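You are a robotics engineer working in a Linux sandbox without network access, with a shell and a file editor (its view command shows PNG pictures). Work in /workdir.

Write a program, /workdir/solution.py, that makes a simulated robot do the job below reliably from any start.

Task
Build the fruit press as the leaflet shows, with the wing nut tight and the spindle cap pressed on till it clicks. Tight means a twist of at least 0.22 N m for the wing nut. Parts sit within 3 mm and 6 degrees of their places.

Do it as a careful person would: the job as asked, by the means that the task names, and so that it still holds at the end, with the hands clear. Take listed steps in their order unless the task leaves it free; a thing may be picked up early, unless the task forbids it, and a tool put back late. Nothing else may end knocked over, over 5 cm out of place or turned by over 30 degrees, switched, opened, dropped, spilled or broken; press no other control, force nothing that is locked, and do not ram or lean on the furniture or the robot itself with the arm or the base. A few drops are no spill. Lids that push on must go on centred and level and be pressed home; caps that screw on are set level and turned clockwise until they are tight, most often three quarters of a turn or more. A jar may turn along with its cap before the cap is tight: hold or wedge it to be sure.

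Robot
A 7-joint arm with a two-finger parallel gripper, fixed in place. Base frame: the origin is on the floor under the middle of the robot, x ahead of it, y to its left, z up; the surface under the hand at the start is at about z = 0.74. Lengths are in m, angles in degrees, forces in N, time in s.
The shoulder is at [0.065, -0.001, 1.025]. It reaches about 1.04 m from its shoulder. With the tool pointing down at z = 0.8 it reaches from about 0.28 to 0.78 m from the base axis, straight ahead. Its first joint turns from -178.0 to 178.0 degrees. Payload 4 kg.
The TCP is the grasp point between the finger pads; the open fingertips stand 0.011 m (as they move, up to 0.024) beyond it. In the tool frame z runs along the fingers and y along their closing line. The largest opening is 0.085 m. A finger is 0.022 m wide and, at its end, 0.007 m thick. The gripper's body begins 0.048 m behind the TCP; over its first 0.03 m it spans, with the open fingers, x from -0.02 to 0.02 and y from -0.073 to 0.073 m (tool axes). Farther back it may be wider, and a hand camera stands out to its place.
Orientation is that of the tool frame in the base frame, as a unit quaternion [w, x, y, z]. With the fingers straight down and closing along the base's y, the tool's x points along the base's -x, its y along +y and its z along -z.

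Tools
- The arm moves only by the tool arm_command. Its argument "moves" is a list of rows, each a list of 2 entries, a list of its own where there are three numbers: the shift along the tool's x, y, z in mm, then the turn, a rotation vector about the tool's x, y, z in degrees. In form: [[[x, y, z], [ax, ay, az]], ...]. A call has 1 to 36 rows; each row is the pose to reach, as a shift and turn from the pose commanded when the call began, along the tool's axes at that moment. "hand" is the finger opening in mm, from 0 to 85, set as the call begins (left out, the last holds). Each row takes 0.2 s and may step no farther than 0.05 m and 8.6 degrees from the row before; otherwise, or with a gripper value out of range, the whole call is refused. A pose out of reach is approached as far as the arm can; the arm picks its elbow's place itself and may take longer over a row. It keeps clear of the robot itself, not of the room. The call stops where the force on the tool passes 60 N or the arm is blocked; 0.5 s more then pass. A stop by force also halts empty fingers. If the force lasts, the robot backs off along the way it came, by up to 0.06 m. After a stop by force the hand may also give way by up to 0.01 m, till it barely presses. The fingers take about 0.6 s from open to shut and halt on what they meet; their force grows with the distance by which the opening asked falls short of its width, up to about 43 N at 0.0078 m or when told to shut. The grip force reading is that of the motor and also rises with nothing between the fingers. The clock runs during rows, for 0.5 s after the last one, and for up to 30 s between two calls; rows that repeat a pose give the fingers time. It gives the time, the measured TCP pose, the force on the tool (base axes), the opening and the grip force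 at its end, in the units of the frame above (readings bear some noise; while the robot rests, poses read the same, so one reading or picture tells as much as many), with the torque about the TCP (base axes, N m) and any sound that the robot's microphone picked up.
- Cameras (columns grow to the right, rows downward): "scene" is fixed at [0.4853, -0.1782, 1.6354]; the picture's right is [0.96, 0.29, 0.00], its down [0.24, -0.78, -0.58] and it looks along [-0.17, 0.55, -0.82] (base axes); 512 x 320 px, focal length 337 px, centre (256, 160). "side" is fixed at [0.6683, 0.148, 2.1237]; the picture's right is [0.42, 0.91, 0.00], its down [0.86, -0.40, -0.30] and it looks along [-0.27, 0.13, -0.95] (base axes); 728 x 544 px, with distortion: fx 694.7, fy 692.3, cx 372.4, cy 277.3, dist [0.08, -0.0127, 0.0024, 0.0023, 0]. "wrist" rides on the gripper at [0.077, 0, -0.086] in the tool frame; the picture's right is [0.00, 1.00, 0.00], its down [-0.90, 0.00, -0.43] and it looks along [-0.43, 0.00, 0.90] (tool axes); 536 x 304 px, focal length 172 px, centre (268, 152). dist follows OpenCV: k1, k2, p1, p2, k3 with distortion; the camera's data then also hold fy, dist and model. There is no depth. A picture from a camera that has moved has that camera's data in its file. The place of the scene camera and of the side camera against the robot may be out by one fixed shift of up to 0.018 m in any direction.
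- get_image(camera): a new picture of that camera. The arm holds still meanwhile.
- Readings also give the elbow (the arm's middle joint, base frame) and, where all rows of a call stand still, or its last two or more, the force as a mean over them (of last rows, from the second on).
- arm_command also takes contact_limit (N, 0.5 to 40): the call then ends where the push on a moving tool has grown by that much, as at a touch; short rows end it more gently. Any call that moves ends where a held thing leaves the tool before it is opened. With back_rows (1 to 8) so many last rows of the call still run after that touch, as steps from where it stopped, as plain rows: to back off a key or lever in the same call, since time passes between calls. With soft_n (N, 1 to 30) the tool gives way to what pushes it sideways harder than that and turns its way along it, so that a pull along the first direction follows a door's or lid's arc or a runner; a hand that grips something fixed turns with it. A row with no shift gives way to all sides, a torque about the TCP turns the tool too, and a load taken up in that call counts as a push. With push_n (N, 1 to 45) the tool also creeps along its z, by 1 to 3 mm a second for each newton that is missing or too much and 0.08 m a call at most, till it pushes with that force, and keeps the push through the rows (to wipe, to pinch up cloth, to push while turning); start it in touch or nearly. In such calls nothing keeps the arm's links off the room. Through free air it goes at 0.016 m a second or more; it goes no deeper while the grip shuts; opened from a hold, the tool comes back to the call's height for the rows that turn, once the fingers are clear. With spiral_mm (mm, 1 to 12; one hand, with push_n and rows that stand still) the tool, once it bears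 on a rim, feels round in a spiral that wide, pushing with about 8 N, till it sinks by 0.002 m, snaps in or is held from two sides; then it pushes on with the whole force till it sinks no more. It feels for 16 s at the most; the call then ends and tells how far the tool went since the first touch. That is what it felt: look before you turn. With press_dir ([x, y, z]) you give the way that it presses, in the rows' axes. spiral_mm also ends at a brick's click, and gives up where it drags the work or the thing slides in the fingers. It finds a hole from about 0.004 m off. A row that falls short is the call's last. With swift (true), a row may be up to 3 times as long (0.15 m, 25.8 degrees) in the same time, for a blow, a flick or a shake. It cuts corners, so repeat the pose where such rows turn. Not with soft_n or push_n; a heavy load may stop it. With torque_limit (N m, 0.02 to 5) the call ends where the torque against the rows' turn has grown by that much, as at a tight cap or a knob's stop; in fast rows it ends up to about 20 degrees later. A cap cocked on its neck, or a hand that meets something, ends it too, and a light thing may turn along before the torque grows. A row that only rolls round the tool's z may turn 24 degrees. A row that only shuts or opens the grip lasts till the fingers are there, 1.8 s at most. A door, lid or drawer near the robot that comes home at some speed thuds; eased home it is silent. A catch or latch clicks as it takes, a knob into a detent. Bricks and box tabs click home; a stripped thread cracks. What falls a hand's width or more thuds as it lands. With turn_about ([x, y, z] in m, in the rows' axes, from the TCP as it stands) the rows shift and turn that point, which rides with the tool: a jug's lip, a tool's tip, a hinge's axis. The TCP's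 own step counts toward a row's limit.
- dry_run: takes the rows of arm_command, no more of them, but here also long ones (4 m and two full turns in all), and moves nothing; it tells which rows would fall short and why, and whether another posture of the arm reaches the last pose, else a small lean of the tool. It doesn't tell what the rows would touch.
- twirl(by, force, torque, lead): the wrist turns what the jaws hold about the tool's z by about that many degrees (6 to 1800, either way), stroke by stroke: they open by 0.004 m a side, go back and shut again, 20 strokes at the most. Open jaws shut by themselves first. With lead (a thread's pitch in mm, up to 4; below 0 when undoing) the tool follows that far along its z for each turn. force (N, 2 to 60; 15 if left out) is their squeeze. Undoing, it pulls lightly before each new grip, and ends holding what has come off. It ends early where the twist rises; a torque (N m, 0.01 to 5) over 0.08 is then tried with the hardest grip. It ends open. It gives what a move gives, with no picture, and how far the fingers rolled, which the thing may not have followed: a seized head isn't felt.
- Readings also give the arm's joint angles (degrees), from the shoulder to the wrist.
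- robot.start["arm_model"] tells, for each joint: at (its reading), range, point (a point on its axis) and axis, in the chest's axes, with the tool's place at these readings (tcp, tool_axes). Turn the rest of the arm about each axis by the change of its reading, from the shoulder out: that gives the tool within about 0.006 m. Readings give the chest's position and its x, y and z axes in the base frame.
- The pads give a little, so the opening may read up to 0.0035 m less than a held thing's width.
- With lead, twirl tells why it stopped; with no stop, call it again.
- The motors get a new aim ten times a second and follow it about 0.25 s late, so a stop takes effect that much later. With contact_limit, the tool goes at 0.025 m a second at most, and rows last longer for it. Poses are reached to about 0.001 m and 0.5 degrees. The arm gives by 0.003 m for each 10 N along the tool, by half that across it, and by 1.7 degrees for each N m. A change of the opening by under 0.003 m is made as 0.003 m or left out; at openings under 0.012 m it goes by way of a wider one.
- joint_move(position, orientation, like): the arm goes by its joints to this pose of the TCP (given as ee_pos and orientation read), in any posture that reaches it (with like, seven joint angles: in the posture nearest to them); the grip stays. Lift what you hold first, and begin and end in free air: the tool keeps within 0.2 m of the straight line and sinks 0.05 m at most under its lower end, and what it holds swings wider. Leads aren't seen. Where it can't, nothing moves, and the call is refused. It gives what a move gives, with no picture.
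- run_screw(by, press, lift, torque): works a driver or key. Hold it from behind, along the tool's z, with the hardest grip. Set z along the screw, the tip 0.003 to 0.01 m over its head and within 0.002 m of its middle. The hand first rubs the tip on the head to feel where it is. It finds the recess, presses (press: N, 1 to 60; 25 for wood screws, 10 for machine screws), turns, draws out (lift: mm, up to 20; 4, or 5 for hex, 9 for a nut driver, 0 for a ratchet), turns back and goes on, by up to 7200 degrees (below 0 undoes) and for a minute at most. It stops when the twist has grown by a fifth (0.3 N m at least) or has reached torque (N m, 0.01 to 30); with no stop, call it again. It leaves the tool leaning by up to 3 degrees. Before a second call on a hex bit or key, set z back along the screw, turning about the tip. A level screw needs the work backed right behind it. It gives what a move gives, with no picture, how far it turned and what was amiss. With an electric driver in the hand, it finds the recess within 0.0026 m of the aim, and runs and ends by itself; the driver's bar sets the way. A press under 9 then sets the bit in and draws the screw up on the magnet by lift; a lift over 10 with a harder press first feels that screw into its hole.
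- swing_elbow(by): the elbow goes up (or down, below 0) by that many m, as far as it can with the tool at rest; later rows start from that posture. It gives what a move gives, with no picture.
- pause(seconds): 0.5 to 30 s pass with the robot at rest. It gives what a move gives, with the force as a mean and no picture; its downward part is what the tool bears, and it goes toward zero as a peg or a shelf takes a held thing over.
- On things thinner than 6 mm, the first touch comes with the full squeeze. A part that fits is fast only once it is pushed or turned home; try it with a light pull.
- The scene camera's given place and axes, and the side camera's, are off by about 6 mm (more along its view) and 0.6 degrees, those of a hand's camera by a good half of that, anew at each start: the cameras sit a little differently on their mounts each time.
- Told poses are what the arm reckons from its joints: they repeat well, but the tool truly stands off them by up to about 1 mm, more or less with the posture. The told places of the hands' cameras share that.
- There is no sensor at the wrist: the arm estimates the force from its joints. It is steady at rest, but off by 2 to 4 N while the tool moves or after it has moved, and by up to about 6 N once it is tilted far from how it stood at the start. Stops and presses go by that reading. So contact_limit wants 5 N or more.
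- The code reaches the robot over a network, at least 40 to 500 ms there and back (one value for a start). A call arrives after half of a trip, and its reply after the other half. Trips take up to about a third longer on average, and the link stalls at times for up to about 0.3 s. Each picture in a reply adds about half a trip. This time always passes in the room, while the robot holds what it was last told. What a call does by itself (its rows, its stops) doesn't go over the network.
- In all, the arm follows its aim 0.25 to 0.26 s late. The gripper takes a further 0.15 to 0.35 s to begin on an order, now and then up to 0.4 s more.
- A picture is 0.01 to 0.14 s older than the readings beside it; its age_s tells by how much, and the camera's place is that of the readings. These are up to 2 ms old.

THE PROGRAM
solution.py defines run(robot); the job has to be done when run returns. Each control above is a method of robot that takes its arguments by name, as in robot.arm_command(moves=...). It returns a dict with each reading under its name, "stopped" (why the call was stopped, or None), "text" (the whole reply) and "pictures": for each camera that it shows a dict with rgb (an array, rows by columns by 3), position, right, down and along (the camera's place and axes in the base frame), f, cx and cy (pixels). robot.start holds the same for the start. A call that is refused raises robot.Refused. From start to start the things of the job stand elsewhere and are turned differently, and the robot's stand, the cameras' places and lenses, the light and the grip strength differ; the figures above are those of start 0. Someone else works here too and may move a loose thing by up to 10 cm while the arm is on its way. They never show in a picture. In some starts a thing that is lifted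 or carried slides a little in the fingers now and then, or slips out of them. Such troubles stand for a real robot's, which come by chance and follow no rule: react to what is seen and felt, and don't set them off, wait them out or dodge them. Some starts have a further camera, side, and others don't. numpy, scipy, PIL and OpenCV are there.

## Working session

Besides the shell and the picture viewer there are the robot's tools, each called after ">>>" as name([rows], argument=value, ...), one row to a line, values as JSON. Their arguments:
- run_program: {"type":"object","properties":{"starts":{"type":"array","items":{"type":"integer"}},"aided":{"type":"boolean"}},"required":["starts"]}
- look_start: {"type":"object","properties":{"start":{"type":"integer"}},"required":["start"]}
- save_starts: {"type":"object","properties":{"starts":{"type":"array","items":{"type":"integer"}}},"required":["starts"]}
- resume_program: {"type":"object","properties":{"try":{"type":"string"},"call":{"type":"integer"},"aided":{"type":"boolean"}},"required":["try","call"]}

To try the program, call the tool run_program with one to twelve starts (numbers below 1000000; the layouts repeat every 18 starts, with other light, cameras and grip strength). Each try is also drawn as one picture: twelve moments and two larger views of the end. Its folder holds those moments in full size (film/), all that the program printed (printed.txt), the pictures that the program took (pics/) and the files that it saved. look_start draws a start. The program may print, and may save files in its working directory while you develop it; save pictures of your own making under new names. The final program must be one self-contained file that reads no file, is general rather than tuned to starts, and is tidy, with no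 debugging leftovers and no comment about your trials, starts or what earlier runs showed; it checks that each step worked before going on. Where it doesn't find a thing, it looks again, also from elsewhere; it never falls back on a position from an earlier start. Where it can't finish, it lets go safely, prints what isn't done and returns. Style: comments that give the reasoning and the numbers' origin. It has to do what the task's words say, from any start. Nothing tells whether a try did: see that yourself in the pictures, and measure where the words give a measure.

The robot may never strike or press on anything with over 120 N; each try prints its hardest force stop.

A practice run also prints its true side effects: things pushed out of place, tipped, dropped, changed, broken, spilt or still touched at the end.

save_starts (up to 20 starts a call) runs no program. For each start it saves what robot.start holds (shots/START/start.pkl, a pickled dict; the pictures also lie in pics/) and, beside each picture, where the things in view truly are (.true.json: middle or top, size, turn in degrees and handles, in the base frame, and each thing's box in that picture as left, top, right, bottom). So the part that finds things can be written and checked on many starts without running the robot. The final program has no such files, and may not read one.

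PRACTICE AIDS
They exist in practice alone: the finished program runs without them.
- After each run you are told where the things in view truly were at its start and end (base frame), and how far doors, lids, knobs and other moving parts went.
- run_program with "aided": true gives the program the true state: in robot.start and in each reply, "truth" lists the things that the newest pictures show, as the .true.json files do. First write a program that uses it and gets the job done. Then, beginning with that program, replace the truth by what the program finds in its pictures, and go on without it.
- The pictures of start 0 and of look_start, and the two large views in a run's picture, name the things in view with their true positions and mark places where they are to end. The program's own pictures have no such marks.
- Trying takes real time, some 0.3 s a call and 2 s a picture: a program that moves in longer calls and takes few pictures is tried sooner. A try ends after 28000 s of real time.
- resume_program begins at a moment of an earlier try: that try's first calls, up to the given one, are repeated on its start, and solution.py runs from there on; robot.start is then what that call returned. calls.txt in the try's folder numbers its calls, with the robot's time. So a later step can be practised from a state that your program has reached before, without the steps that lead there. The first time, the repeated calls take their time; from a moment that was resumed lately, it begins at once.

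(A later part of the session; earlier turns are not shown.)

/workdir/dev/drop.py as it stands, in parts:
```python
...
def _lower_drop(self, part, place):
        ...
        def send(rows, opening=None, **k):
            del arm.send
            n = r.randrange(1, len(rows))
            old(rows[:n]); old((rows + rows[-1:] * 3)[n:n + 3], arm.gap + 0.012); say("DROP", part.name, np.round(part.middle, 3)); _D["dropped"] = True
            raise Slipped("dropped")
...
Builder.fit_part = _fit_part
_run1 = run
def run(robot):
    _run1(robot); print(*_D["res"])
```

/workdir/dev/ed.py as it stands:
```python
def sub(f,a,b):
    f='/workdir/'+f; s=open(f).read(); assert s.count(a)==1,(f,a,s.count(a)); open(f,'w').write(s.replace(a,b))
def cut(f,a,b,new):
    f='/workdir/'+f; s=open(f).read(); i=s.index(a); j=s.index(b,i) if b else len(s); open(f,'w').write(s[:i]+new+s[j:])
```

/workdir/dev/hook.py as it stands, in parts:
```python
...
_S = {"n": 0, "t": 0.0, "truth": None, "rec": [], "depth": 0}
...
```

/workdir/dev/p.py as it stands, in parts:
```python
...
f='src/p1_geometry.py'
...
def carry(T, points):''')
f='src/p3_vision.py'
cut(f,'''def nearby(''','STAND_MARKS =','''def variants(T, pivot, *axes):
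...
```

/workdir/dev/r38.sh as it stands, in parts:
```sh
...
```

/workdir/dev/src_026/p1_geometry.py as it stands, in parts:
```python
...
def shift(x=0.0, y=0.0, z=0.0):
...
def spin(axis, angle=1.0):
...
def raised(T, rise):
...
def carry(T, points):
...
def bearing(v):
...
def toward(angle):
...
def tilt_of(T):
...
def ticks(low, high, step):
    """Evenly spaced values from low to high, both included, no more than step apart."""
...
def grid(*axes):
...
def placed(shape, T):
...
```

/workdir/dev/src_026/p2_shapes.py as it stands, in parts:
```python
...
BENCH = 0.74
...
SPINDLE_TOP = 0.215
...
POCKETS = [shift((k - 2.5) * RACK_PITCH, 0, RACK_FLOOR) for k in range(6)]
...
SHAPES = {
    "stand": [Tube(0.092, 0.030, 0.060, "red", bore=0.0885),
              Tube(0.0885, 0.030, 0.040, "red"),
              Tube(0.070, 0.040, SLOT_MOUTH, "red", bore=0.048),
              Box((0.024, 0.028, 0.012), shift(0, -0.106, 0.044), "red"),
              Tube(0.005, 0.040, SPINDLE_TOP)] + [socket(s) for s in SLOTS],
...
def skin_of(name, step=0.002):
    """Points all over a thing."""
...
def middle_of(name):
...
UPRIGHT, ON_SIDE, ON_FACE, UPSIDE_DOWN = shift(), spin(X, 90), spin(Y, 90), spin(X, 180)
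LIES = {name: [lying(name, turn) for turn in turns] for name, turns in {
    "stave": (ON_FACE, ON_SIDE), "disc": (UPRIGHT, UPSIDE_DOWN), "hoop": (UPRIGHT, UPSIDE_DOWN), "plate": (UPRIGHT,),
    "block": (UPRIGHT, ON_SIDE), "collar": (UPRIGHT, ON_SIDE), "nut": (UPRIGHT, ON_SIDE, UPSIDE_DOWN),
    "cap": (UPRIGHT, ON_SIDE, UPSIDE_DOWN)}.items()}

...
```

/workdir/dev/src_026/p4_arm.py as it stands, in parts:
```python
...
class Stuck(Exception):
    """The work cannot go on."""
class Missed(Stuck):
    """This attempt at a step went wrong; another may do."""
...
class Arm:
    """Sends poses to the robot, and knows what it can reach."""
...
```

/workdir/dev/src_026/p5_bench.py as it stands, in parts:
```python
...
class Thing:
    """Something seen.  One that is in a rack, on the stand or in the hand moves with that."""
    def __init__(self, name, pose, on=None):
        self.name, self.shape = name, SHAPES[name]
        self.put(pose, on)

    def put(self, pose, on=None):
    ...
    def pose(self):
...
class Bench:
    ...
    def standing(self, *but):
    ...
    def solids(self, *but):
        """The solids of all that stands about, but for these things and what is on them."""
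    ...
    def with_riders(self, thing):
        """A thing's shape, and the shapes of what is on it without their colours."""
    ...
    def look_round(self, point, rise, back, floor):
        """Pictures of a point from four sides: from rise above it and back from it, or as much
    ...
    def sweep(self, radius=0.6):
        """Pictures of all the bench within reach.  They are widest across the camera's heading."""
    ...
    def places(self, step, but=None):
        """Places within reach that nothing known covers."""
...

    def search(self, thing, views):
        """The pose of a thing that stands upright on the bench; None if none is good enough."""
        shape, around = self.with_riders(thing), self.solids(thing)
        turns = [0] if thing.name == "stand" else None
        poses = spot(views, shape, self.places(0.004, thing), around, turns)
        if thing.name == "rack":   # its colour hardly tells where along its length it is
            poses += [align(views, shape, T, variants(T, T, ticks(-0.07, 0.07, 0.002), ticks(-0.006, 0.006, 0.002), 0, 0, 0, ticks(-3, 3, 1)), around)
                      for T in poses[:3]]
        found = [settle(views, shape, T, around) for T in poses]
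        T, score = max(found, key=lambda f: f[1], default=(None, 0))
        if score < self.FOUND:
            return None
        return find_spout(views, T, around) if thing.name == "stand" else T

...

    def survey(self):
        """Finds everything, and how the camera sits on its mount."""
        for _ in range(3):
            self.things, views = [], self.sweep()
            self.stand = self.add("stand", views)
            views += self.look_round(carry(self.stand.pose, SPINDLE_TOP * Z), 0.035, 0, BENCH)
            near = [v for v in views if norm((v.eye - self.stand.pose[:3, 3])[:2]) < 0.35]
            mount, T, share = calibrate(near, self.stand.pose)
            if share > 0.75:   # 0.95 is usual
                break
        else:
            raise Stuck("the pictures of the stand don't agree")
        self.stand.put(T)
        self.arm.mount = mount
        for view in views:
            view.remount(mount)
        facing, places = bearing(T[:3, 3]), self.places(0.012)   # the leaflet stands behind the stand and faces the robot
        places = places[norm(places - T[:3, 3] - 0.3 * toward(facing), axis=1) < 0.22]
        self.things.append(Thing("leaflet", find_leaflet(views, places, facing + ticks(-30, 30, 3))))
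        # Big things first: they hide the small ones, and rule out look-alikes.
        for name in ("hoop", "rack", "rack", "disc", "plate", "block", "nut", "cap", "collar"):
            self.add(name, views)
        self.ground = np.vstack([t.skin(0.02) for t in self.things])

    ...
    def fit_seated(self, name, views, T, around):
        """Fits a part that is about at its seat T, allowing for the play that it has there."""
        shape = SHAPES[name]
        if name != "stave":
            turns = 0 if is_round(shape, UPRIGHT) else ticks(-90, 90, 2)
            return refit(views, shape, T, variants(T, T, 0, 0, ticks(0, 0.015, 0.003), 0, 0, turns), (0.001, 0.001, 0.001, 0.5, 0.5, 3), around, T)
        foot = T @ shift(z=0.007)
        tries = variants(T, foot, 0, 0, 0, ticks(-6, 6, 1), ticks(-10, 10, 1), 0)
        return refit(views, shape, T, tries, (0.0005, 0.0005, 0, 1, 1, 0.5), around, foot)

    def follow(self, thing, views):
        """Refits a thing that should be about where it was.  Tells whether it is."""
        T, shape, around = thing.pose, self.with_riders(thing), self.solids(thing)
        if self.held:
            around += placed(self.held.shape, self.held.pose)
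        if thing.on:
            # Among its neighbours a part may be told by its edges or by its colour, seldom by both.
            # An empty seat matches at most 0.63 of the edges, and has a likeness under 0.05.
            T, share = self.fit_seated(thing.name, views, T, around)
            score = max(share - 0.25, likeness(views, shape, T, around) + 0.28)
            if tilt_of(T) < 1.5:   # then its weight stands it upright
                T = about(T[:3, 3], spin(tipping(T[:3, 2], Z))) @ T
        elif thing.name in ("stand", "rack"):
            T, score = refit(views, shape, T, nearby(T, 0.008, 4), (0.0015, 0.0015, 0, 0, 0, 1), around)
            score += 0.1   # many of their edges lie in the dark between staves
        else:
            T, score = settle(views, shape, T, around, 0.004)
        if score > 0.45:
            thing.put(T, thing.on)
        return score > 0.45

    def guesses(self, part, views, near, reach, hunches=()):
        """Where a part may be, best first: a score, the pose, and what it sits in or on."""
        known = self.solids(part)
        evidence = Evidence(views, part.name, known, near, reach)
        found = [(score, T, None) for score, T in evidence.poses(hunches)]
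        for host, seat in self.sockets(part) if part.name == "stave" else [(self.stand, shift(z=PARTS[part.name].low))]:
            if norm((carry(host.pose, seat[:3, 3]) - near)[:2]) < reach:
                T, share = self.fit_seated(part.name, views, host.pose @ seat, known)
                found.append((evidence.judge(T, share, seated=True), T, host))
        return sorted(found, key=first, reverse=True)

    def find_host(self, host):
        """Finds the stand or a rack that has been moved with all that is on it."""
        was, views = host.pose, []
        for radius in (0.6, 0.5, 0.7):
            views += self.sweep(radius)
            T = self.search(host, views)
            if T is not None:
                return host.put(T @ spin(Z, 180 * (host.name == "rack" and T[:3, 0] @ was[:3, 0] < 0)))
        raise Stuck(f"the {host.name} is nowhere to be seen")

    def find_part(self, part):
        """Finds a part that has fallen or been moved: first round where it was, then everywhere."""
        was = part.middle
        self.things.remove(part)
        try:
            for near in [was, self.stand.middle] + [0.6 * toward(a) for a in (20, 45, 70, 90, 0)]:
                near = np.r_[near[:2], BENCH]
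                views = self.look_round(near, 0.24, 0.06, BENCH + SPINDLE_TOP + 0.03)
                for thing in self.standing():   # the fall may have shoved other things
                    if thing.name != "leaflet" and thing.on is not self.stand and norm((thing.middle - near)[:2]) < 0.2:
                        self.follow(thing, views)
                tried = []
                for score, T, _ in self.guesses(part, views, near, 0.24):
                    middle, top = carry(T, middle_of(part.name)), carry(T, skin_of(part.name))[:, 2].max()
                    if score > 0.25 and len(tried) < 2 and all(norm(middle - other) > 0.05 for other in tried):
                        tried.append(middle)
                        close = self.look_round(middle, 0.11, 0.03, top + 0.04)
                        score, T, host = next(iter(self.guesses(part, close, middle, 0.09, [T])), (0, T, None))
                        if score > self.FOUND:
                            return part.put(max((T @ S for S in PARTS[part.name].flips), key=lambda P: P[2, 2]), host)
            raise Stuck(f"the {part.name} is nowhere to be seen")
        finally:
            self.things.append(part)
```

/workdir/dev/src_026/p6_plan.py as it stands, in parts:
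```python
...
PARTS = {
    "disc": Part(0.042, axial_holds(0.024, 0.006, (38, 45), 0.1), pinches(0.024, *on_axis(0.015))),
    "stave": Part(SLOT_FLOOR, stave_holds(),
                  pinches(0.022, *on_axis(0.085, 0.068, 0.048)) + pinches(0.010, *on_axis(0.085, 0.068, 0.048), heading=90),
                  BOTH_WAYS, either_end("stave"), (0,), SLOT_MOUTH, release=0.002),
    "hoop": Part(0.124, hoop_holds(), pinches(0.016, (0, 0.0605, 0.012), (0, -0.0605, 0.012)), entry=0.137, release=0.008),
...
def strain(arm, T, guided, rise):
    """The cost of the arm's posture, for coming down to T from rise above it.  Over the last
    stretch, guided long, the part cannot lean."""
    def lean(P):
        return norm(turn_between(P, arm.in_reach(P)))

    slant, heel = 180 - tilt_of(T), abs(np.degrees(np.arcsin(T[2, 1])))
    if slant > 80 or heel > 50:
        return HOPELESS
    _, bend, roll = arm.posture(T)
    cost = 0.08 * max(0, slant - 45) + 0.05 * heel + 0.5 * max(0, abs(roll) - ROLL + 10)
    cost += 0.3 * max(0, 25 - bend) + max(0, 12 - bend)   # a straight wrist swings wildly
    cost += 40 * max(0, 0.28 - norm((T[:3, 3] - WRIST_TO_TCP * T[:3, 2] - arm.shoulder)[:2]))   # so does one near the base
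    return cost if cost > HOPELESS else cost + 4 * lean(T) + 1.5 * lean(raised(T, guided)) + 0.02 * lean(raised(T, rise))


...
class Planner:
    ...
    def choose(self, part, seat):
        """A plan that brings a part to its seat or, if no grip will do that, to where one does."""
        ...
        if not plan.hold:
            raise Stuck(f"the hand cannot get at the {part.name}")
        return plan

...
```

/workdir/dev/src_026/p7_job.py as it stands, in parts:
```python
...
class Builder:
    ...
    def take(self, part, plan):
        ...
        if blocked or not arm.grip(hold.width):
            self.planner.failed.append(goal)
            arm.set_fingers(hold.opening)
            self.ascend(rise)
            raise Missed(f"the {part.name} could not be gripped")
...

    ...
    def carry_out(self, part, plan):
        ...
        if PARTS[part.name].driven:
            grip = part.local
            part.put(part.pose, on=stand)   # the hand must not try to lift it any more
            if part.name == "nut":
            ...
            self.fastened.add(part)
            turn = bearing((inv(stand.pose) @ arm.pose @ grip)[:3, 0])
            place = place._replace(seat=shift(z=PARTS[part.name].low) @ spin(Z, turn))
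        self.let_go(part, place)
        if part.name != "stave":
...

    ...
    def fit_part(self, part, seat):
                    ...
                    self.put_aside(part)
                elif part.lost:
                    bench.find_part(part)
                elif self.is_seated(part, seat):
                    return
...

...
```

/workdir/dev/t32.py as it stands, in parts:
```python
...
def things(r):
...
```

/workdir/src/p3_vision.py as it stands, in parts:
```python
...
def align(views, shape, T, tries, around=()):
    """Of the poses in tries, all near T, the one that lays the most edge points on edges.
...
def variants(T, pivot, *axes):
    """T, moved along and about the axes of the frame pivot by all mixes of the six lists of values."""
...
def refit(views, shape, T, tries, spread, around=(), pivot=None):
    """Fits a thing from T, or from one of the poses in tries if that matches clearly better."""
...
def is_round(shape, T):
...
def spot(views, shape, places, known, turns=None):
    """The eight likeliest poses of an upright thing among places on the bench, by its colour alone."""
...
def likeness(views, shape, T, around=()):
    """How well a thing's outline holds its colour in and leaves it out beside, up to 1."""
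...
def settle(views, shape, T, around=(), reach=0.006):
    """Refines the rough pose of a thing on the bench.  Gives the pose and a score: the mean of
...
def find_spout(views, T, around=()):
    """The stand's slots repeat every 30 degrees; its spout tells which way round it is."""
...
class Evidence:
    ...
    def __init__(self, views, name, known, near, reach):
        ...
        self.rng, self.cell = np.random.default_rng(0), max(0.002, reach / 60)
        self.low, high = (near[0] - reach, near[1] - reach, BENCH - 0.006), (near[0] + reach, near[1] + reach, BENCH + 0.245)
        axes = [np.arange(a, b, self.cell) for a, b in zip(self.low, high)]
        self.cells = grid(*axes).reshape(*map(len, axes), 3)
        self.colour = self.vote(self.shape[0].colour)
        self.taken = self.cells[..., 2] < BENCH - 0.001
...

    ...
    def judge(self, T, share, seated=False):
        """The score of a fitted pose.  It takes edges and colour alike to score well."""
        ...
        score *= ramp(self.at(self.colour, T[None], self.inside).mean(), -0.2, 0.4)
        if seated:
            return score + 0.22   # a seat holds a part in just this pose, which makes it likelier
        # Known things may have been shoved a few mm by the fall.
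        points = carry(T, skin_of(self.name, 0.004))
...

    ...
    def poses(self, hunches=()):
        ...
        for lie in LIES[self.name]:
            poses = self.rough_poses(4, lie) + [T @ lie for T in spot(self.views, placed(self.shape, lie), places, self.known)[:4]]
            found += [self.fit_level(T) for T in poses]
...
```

```bash
cd /workdir/dev; python3 - <<'E'
from ed import *
p3,p5,p6,p7='src/p3_vision.py','src/p5_bench.py','src/p6_plan.py','src/p7_job.py'
sub(p3,'''        if seated:
            return score + 0.22   # a seat holds a part in just this pose, which makes it likelier
''','''        if seated:   # a seat holds a part in just this pose, which makes it likelier
            return max(score + 0.22, share - 0.25)
''')
cut(p5,'''        if name != "stave":
            turns = 0 if''','''        foot = T @ shift(z=0.007)''','''        if name != "stave":
            # A block or nut may be turned any way, and its edges alone are easily taken for others.
            turned, fits = not is_round(shape, UPRIGHT), []
            for P in (T @ spin(Z, a) for a in range(0, 180 if turned else 1, 20)):
                tries = variants(P, P, 0, 0, ticks(0, 0.015, 0.003), 0, 0, ticks(-10, 10, 2) if turned else 0)
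                fits.append(refit(views, shape, P, tries, (0.001, 0.001, 0.001, 0.5, 0.5, 3), around, P))
            return max(fits, key=lambda f: f[1] + likeness(views, shape, f[0], around))
''')
sub(p5,'''            T, score = settle(views, shape, T, around, 0.004)
''','''            T, score = settle(views, shape, T, around, 0.004)
            score += 0.2 * bool(thing.finds)   # one that has fallen may lie in shadow or among others
''')
sub(p5,'''        self.name, self.shape = name, SHAPES[name]
''','''        self.name, self.shape = name, SHAPES[name]
        self.finds = []   # where searches for it have ended
''')
cut(p5,'''    def find_part(self, part):''',None,'''    def sightings(self, part, near):
        """Looks for a part round a point, and then closely at the two likeliest places."""
        near, tried = np.r_[near[:2], BENCH], []
        views = self.look_round(near, 0.24, 0.06, BENCH + SPINDLE_TOP + 0.03)
        for thing in self.standing():   # the fall may have shoved other things
            if thing.name != "leaflet" and thing.on is not self.stand and norm((thing.middle - near)[:2]) < 0.2:
                self.follow(thing, views)
        for score, T, _ in self.guesses(part, views, near, 0.24):
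            middle, top = carry(T, middle_of(part.name)), carry(T, skin_of(part.name))[:, 2].max()
            if score > 0.2 and len(tried) < 2 and all(norm(middle - other) > 0.05 for other in tried):
                tried.append(middle)
                yield from self.guesses(part, self.look_round(middle, 0.11, 0.03, top + 0.04), middle, 0.09, [T])[:1]

    def find_part(self, part):
        """Finds a part that has fallen or been moved: first round where it was, then everywhere.
        If nothing is clearly it, the likeliest sighting is taken, and the grip will tell."""
        areas, best = [part.middle, self.stand.middle] + [0.6 * toward(a) for a in (20, 45, 70, 90, 0)], (0.25, None, None)
        self.things.remove(part)
        try:
            for sighting in (s for near in areas for s in self.sightings(part, near)):
                best = max(best, sighting, key=first)
                if best[0] > self.FOUND:
                    break
        finally:
            self.things.append(part)
        _, T, host = best
        if T is None:
            raise Stuck(f"the {part.name} is nowhere to be seen")
        part.finds.append(T)
        T = max((T @ flip for flip in PARTS[part.name].flips), key=lambda P: P[2, 2])
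        on_spindle = norm((T - self.stand.pose)[:2, 3]) < 0.004 and tilt_of(T) < 10
        part.put(T, self.stand if on_spindle else host)
''')
sub(p5,'''                found.append((evidence.judge(T, share, seated=True), T, host))
        return sorted(found, key=first, reverse=True)
''','''                found.append((evidence.judge(T, share, seated=True), T, host))
        # Where an earlier search ended, the part could not be taken, so it may not be there at all.
        finds = np.array([carry(T, middle_of(part.name)) for T in part.finds]).reshape(-1, 3)
        found = [(score - 0.1 * (norm(finds - carry(T, middle_of(part.name)), axis=1) < 0.004).sum(), T, host) for score, T, host in found]
        return sorted(found, key=first, reverse=True)
''')
sub(p6,'abs(np.degrees(np.arcsin(T[2, 1])))','abs(np.degrees(np.arcsin(T[2, 1].clip(-1, 1))))')
sub(p6,'''            raise Stuck(f"the hand cannot get at the {part.name}")''','''            part.lost = True   # it may have been seen wrongly
            raise Missed(f"the hand cannot get at the {part.name}")''')
sub('src/p2_shapes.py','''"hoop": (UPRIGHT, UPSIDE_DOWN), "plate": (UPRIGHT,),
    "block": (UPRIGHT, ON_SIDE), "collar": (UPRIGHT, ON_SIDE), "nut": (UPRIGHT, ON_SIDE, UPSIDE_DOWN),
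    "cap"''','''"hoop": (UPRIGHT, ON_SIDE, UPSIDE_DOWN),
    "plate": (UPRIGHT,), "block": (UPRIGHT, ON_SIDE), "collar": (UPRIGHT, ON_SIDE),
    "nut": (UPRIGHT, ON_SIDE, UPSIDE_DOWN), "cap"''')
sub(p7,'''            self.planner.failed.append(goal)
''','''            self.planner.failed.append(goal)
            part.lost = part.on is None   # a loose part may have been shoved
''')
sub(p7,'''            grip = part.local
''','')
sub(p7,'''            turn = bearing((inv(stand.pose) @ arm.pose @ grip)[:3, 0])
            place = place._replace(seat=shift(z=PARTS[part.name].low) @ spin(Z, turn))
''','''            place = place._replace(seat=raised(place.seat, -PARTS[part.name].driven))
''')
sub(p7,'''                elif part.lost:
                    bench.find_part(part)
''','''                elif part.lost and len(part.finds) > 6:
                    break
                elif part.lost:
                    bench.find_part(part)
''')
E
cat /tmp/g1.txt; grep -n "find_part\|guesses" *.py | head -20
```

```text
Traceback (most recent call last):
  File "/workdir/dev/t38.py", line 8, in <module>
    J=b.guesses(Thing(name,UPRIGHT),vs,np.r_[hint[:2],BENCH],0.24)
  File "/workdir/src/p5_bench.py", line 292, in guesses
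    found = [(score, T, None) for score, T in evidence.poses(hunches)]
                                              ~~~~~~~~~~~~~~^^^^^^^^^
  File "/workdir/src/p3_vision.py", line 481, in poses
    places = grid(*[ticks(a, b, 0.004) for a, b in zip(self.low[:2], self.high)], [BENCH])
                                                                     ^^^^^^^^^
AttributeError: 'Evidence' object has no attribute 'high'
Traceback (most recent call last):
  File "/workdir/dev/t38.py", line 8, in <module>
    J=b.guesses(Thing(name,UPRIGHT),vs,np.r_[hint[:2],BENCH],0.24)
  File "/workdir/src/p5_bench.py", line 292, in guesses
    found = [(score, T, None) for score, T in evidence.poses(hunches)]
                                              ~~~~~~~~~~~~~~^^^^^^^^^
  File "/workdir/src/p3_vision.py", line 481, in poses
    places = grid(*[ticks(a, b, 0.004) for a, b in zip(self.low[:2], self.high)], [BENCH])
                                                                     ^^^^^^^^^
AttributeError: 'Evidence' object has no attribute 'high'
numpy/_core/fromnumeric.py:3860: RuntimeWarning: Mean of empty slice.
  return _methods._mean(a, axis=axis, dtype=dtype,
numpy/_core/_methods.py:144: RuntimeWarning: invalid value encountered in scalar divide
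  ret = ret.dtype.type(ret / rcount)

0 top 0 median nan time nan
ds.py:14:                name=l.split()[3]; g=next((k for k in L[i:] if 'guesses 0.24' in k),None)
ep.py:4:pat=sys.argv[4] if len(sys.argv)>4 else 'DROP|PLAN|TROUBLE|FOUND|guesses 0.09|WAYOUT|UNSEATED|RESULT'
ep.py:9:    l=re.sub(r'^ *(\d+) +[\d.]+',r'\1',l); l=re.sub(r'(guesses.*?\[\(.*?\)).*',r'\1',l)
hook.py:83:_wrap(Bench, "find_part", _again)
hook.py:85:def _guesses(self, out, part, views, near, reach, *a, first, before=None, **k):
hook.py:87:    say(" guesses", reach, [v.n for v in views], np.round(near, 3), [(round(float(s), 2), np.round(carry(T, middle_of(part.name)), 3).tolist(), round(tilt_of(T)), h.name if h else None) for s, T, h in out[:2]], "%.0fs" % (_time.process_time() - before))
hook.py:88:_wrap(Bench, "guesses", _guesses)
t28.py:1:# regression of guesses() on recorded drops: t28.py wide|close picname starts...
t28.py:12:        if sys.argv[1]=='wide': J=b.guesses(part,vs,np.r_[p[:2],BENCH],0.24)
t28.py:15:            J=b.guesses(part,vs,np.array(d['truth']['centre']),0.09)
t29.py:6:    J=b.guesses(Thing('stave',UPRIGHT),vs,np.array(near),reach)
t30.py:5:    J=b.guesses(Thing('stave',UPRIGHT),vs,np.array(near),reach)
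t38.py:1:# recall of guesses() in the wide views of all recorded falls: t38.py out part nparts [ids]
t38.py:8:    J=b.guesses(Thing(name,UPRIGHT),vs,np.r_[hint[:2],BENCH],0.24)
```

```bash
cd /workdir/dev; python3 - <<'E'
from ed import *
p3='src/p3_vision.py'
sub(p3,'''        self.low, high = (near[0] - reach, near[1] - reach, BENCH - 0.006), (near[0] + reach, near[1] + reach, BENCH + 0.245)
        axes = [np.arange(a, b, self.cell) for a, b in zip(self.low, high)]
''','''        self.low, high = (near[0] - reach, near[1] - reach, BENCH - 0.006), (near[0] + reach, near[1] + reach, BENCH + 0.245)
        axes = [np.arange(a, b, self.cell) for a, b in zip(self.low, high)]
        self.places = grid(*[ticks(a[0], a[-1], 0.004) for a in axes[:2]], [BENCH])
''')
sub(p3,'''        places = grid(*[ticks(a, b, 0.004) for a, b in zip(self.low[:2], self.high)], [BENCH])
''','')
sub(p3,'placed(self.shape, lie), places, self.known)','placed(self.shape, lie), self.places, self.known)')
E
timeout 575 ./r38.sh g1
```

```text
0s:86/61 9h:23/9 11b:54/47 18s:90/41 19s:93/76 22b:90/61 28s:82/46 30s:41/28 33s:69/52 38s:0/41 41s:49/40 42s:0/43 48s:88/60 49s:88/57 50s:78/45 56s:48/34 57s:67/60 58s:64/59 59c:0/24 62s:93/53 64s:85/56 65s:76/42 69p:53/22 70b:0/55 72s:68/51 73s:68/50 74s:73/44 76s:86/53 82s:82/42 85s:92/41 91s:65/43 92s:79/45 98s:37/43 100b:48/44 107s:69/44 109s:0/37 111c:0/22
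91 top 84 median 0.78 time 10.3
```

```bash
cd /workdir/dev; ls ../runs | grep -E "^02[45]" | tr '\n' ' '; export OMP_NUM_THREADS=1; (python3 t35.py $(ls ../runs | grep "^024_" | head -4) > /tmp/a.txt 2>&1 &) ; python3 t35.py $(ls ../runs | grep "^024_" | tail -4); sleep 20; cat /tmp/a.txt; python3 t26.py $(ls ../runs | grep "^024_" | head -8 | tail -4)
```

```text
024_start0 024_start10 024_start12 024_start14 024_start15 024_start17 024_start3 024_start6 025_start19 025_start21 025_start22 025_start24 025_start25 025_start26 025_start27 025_start29 4.15 sta 59/14 hoo 81/8 rac 76/53 rac 74/53 dis 88/21 pla 74/31 blo 61/27 nut 64/30 cap 77/45 col 55/0 50s
4.17 sta 0/20 hoo 83/15 rac 82/64 rac 81/64 dis 91/25 pla 82/46 blo 73/31 nut 74/36 cap 80/45 col 86/31 54s
4.3 sta 60/12 hoo 88/9 rac 82/62 rac 73/62 dis 82/18 pla 77/35 blo 87/33 nut 63/29 cap 75/30 col 76/37 61s
4.6 sta 57/38 ERR89 hoo 85/20 rac 84/68 rac 83/68 dis 92/26 pla 89/40 blo 89/51 nut 68/28 cap 77/0 col 75/32 88s
4.0 sta 0/15 hoo 79/15 rac 76/47 rac 75/47 dis 88/26 pla 76/30 blo 72/33 nut 64/23 cap 69/32 col 76/24 52s
4.10 sta 0/21 hoo 84/16 rac 83/59 rac 80/59 dis 89/28 pla 82/46 blo 73/38 nut 65/24 cap 72/24 col 69/29 59s
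4.12 sta 0/20 hoo 86/12 rac 80/54 rac 74/54 dis 90/20 pla 74/31 blo 77/31 nut 64/24 cap 79/36 col 69/33 55s
4.14 sta 67/22 hoo 87/19 rac 81/56 rac 80/56 dis 87/27 pla 85/44 blo 75/31 nut 72/26 cap 82/39 col 77/37 56s
all 48 min [0.46 0.41] med [0.66 0.57] gmin 0.47  
disc 4 min [0.85 0.68] med [0.87 0.69] gmin 0.77  
racked 49 min [ 0.32 -0.18] med [0.83 0.57] gmin 0.00  
stave 48 min [0.68 0.5 ] med [0.81 0.62] gmin 0.63  NEG max [0.58 0.02] gmax 0.07
hoop 3 min [0.73 0.75] med [0.74 0.77] gmin 0.74  
plate 3 min [0.67 0.53] med [0.69 0.58] gmin 0.60  NEG max [0.49 0.01] gmax 0.05
block 3 min [0.78 0.42] med [0.93 0.43] gmin 0.57  NEG max [0.49 0.06] gmax 0.16
collar 3 min [0.77 0.46] med [0.77 0.64] gmin 0.64  NEG max [0.58 0.  ] gmax 0.00
nut 3 min [0.61 0.23] med [0.64 0.38] gmin 0.37  NEG max [0.37 0.02] gmax 0.09
cap 3 min [0.86 0.56] med [0.87 0.69] gmin 0.69  NEG max [ 0.44 -0.  ] gmax 0.00
```

```bash
cd /workdir/dev; python3 - <<'E'
from ed import *
p5='src/p5_bench.py'
cut(p5,'''    def search(self, thing, views):''','''    def survey(self):''','''    def likeliest(self, thing, views):
        """The best pose for a thing that stands upright on the bench, and its score."""
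        shape, around = self.with_riders(thing), self.solids(thing)
        poses = spot(views, shape, self.places(0.004, thing), around, [0] if thing.name == "stand" else None)
        if thing.name == "rack":   # its colour hardly tells where along its length it is
            slides = ticks(-0.07, 0.07, 0.002), ticks(-0.006, 0.006, 0.002), 0, 0, 0, ticks(-3, 3, 1)
            poses += [align(views, shape, T, variants(T, T, *slides), around) for T in poses[:3]]
        return max((settle(views, shape, T, around) for T in poses), key=lambda f: f[1], default=(None, 0))

    def search(self, thing, views):
        """The pose of such a thing.  If the views don't show it clearly, more are taken, nearer
        and farther out.  In the end less will do, as it is looked at again before it is touched."""
        for radius, least in ((None, self.FOUND), (0.5, self.FOUND), (0.7, 0.35)):
            if radius:
                views += self.sweep(radius)
            T, score = self.likeliest(thing, views)
            if score > least:
                return find_spout(views, T, self.solids(thing)) if thing.name == "stand" else T
        raise Stuck(f"the {thing.name} is nowhere to be seen")

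    def add(self, name, views):
        thing = Thing(name, UPRIGHT)
        self.things += [thing] + [Thing("stave", pocket, on=thing) for pocket in POCKETS if name == "rack"]
        thing.put(self.search(thing, views))
        return thing

''')
cut(p5,'''        was, views = host.pose, []
''','''    def sightings(''','''        T = self.search(host, self.sweep())
        reversed_rack = host.name == "rack" and T[:3, 0] @ host.pose[:3, 0] < 0   # it looks the same both ways
        host.put(T @ spin(Z, 180 * reversed_rack))

''')
sub('dev/drop.py','''_run1 = run
''','''class _Cap(Exception): pass
_look3 = Arm.look
def _look4(self):
    if _S["n"] > 900: raise _Cap("call cap")
    return _look3(self)
Arm.look = _look4
_run1 = run
''')
sub('dev/drop.py','''            n = r.randrange(1, len(rows))
''','''            n = r.randrange(1, max(2, len(rows) - 2))
''')
E
cd ..; ./mk.sh dev/hook.py
```

```text
2007 solution.py
```

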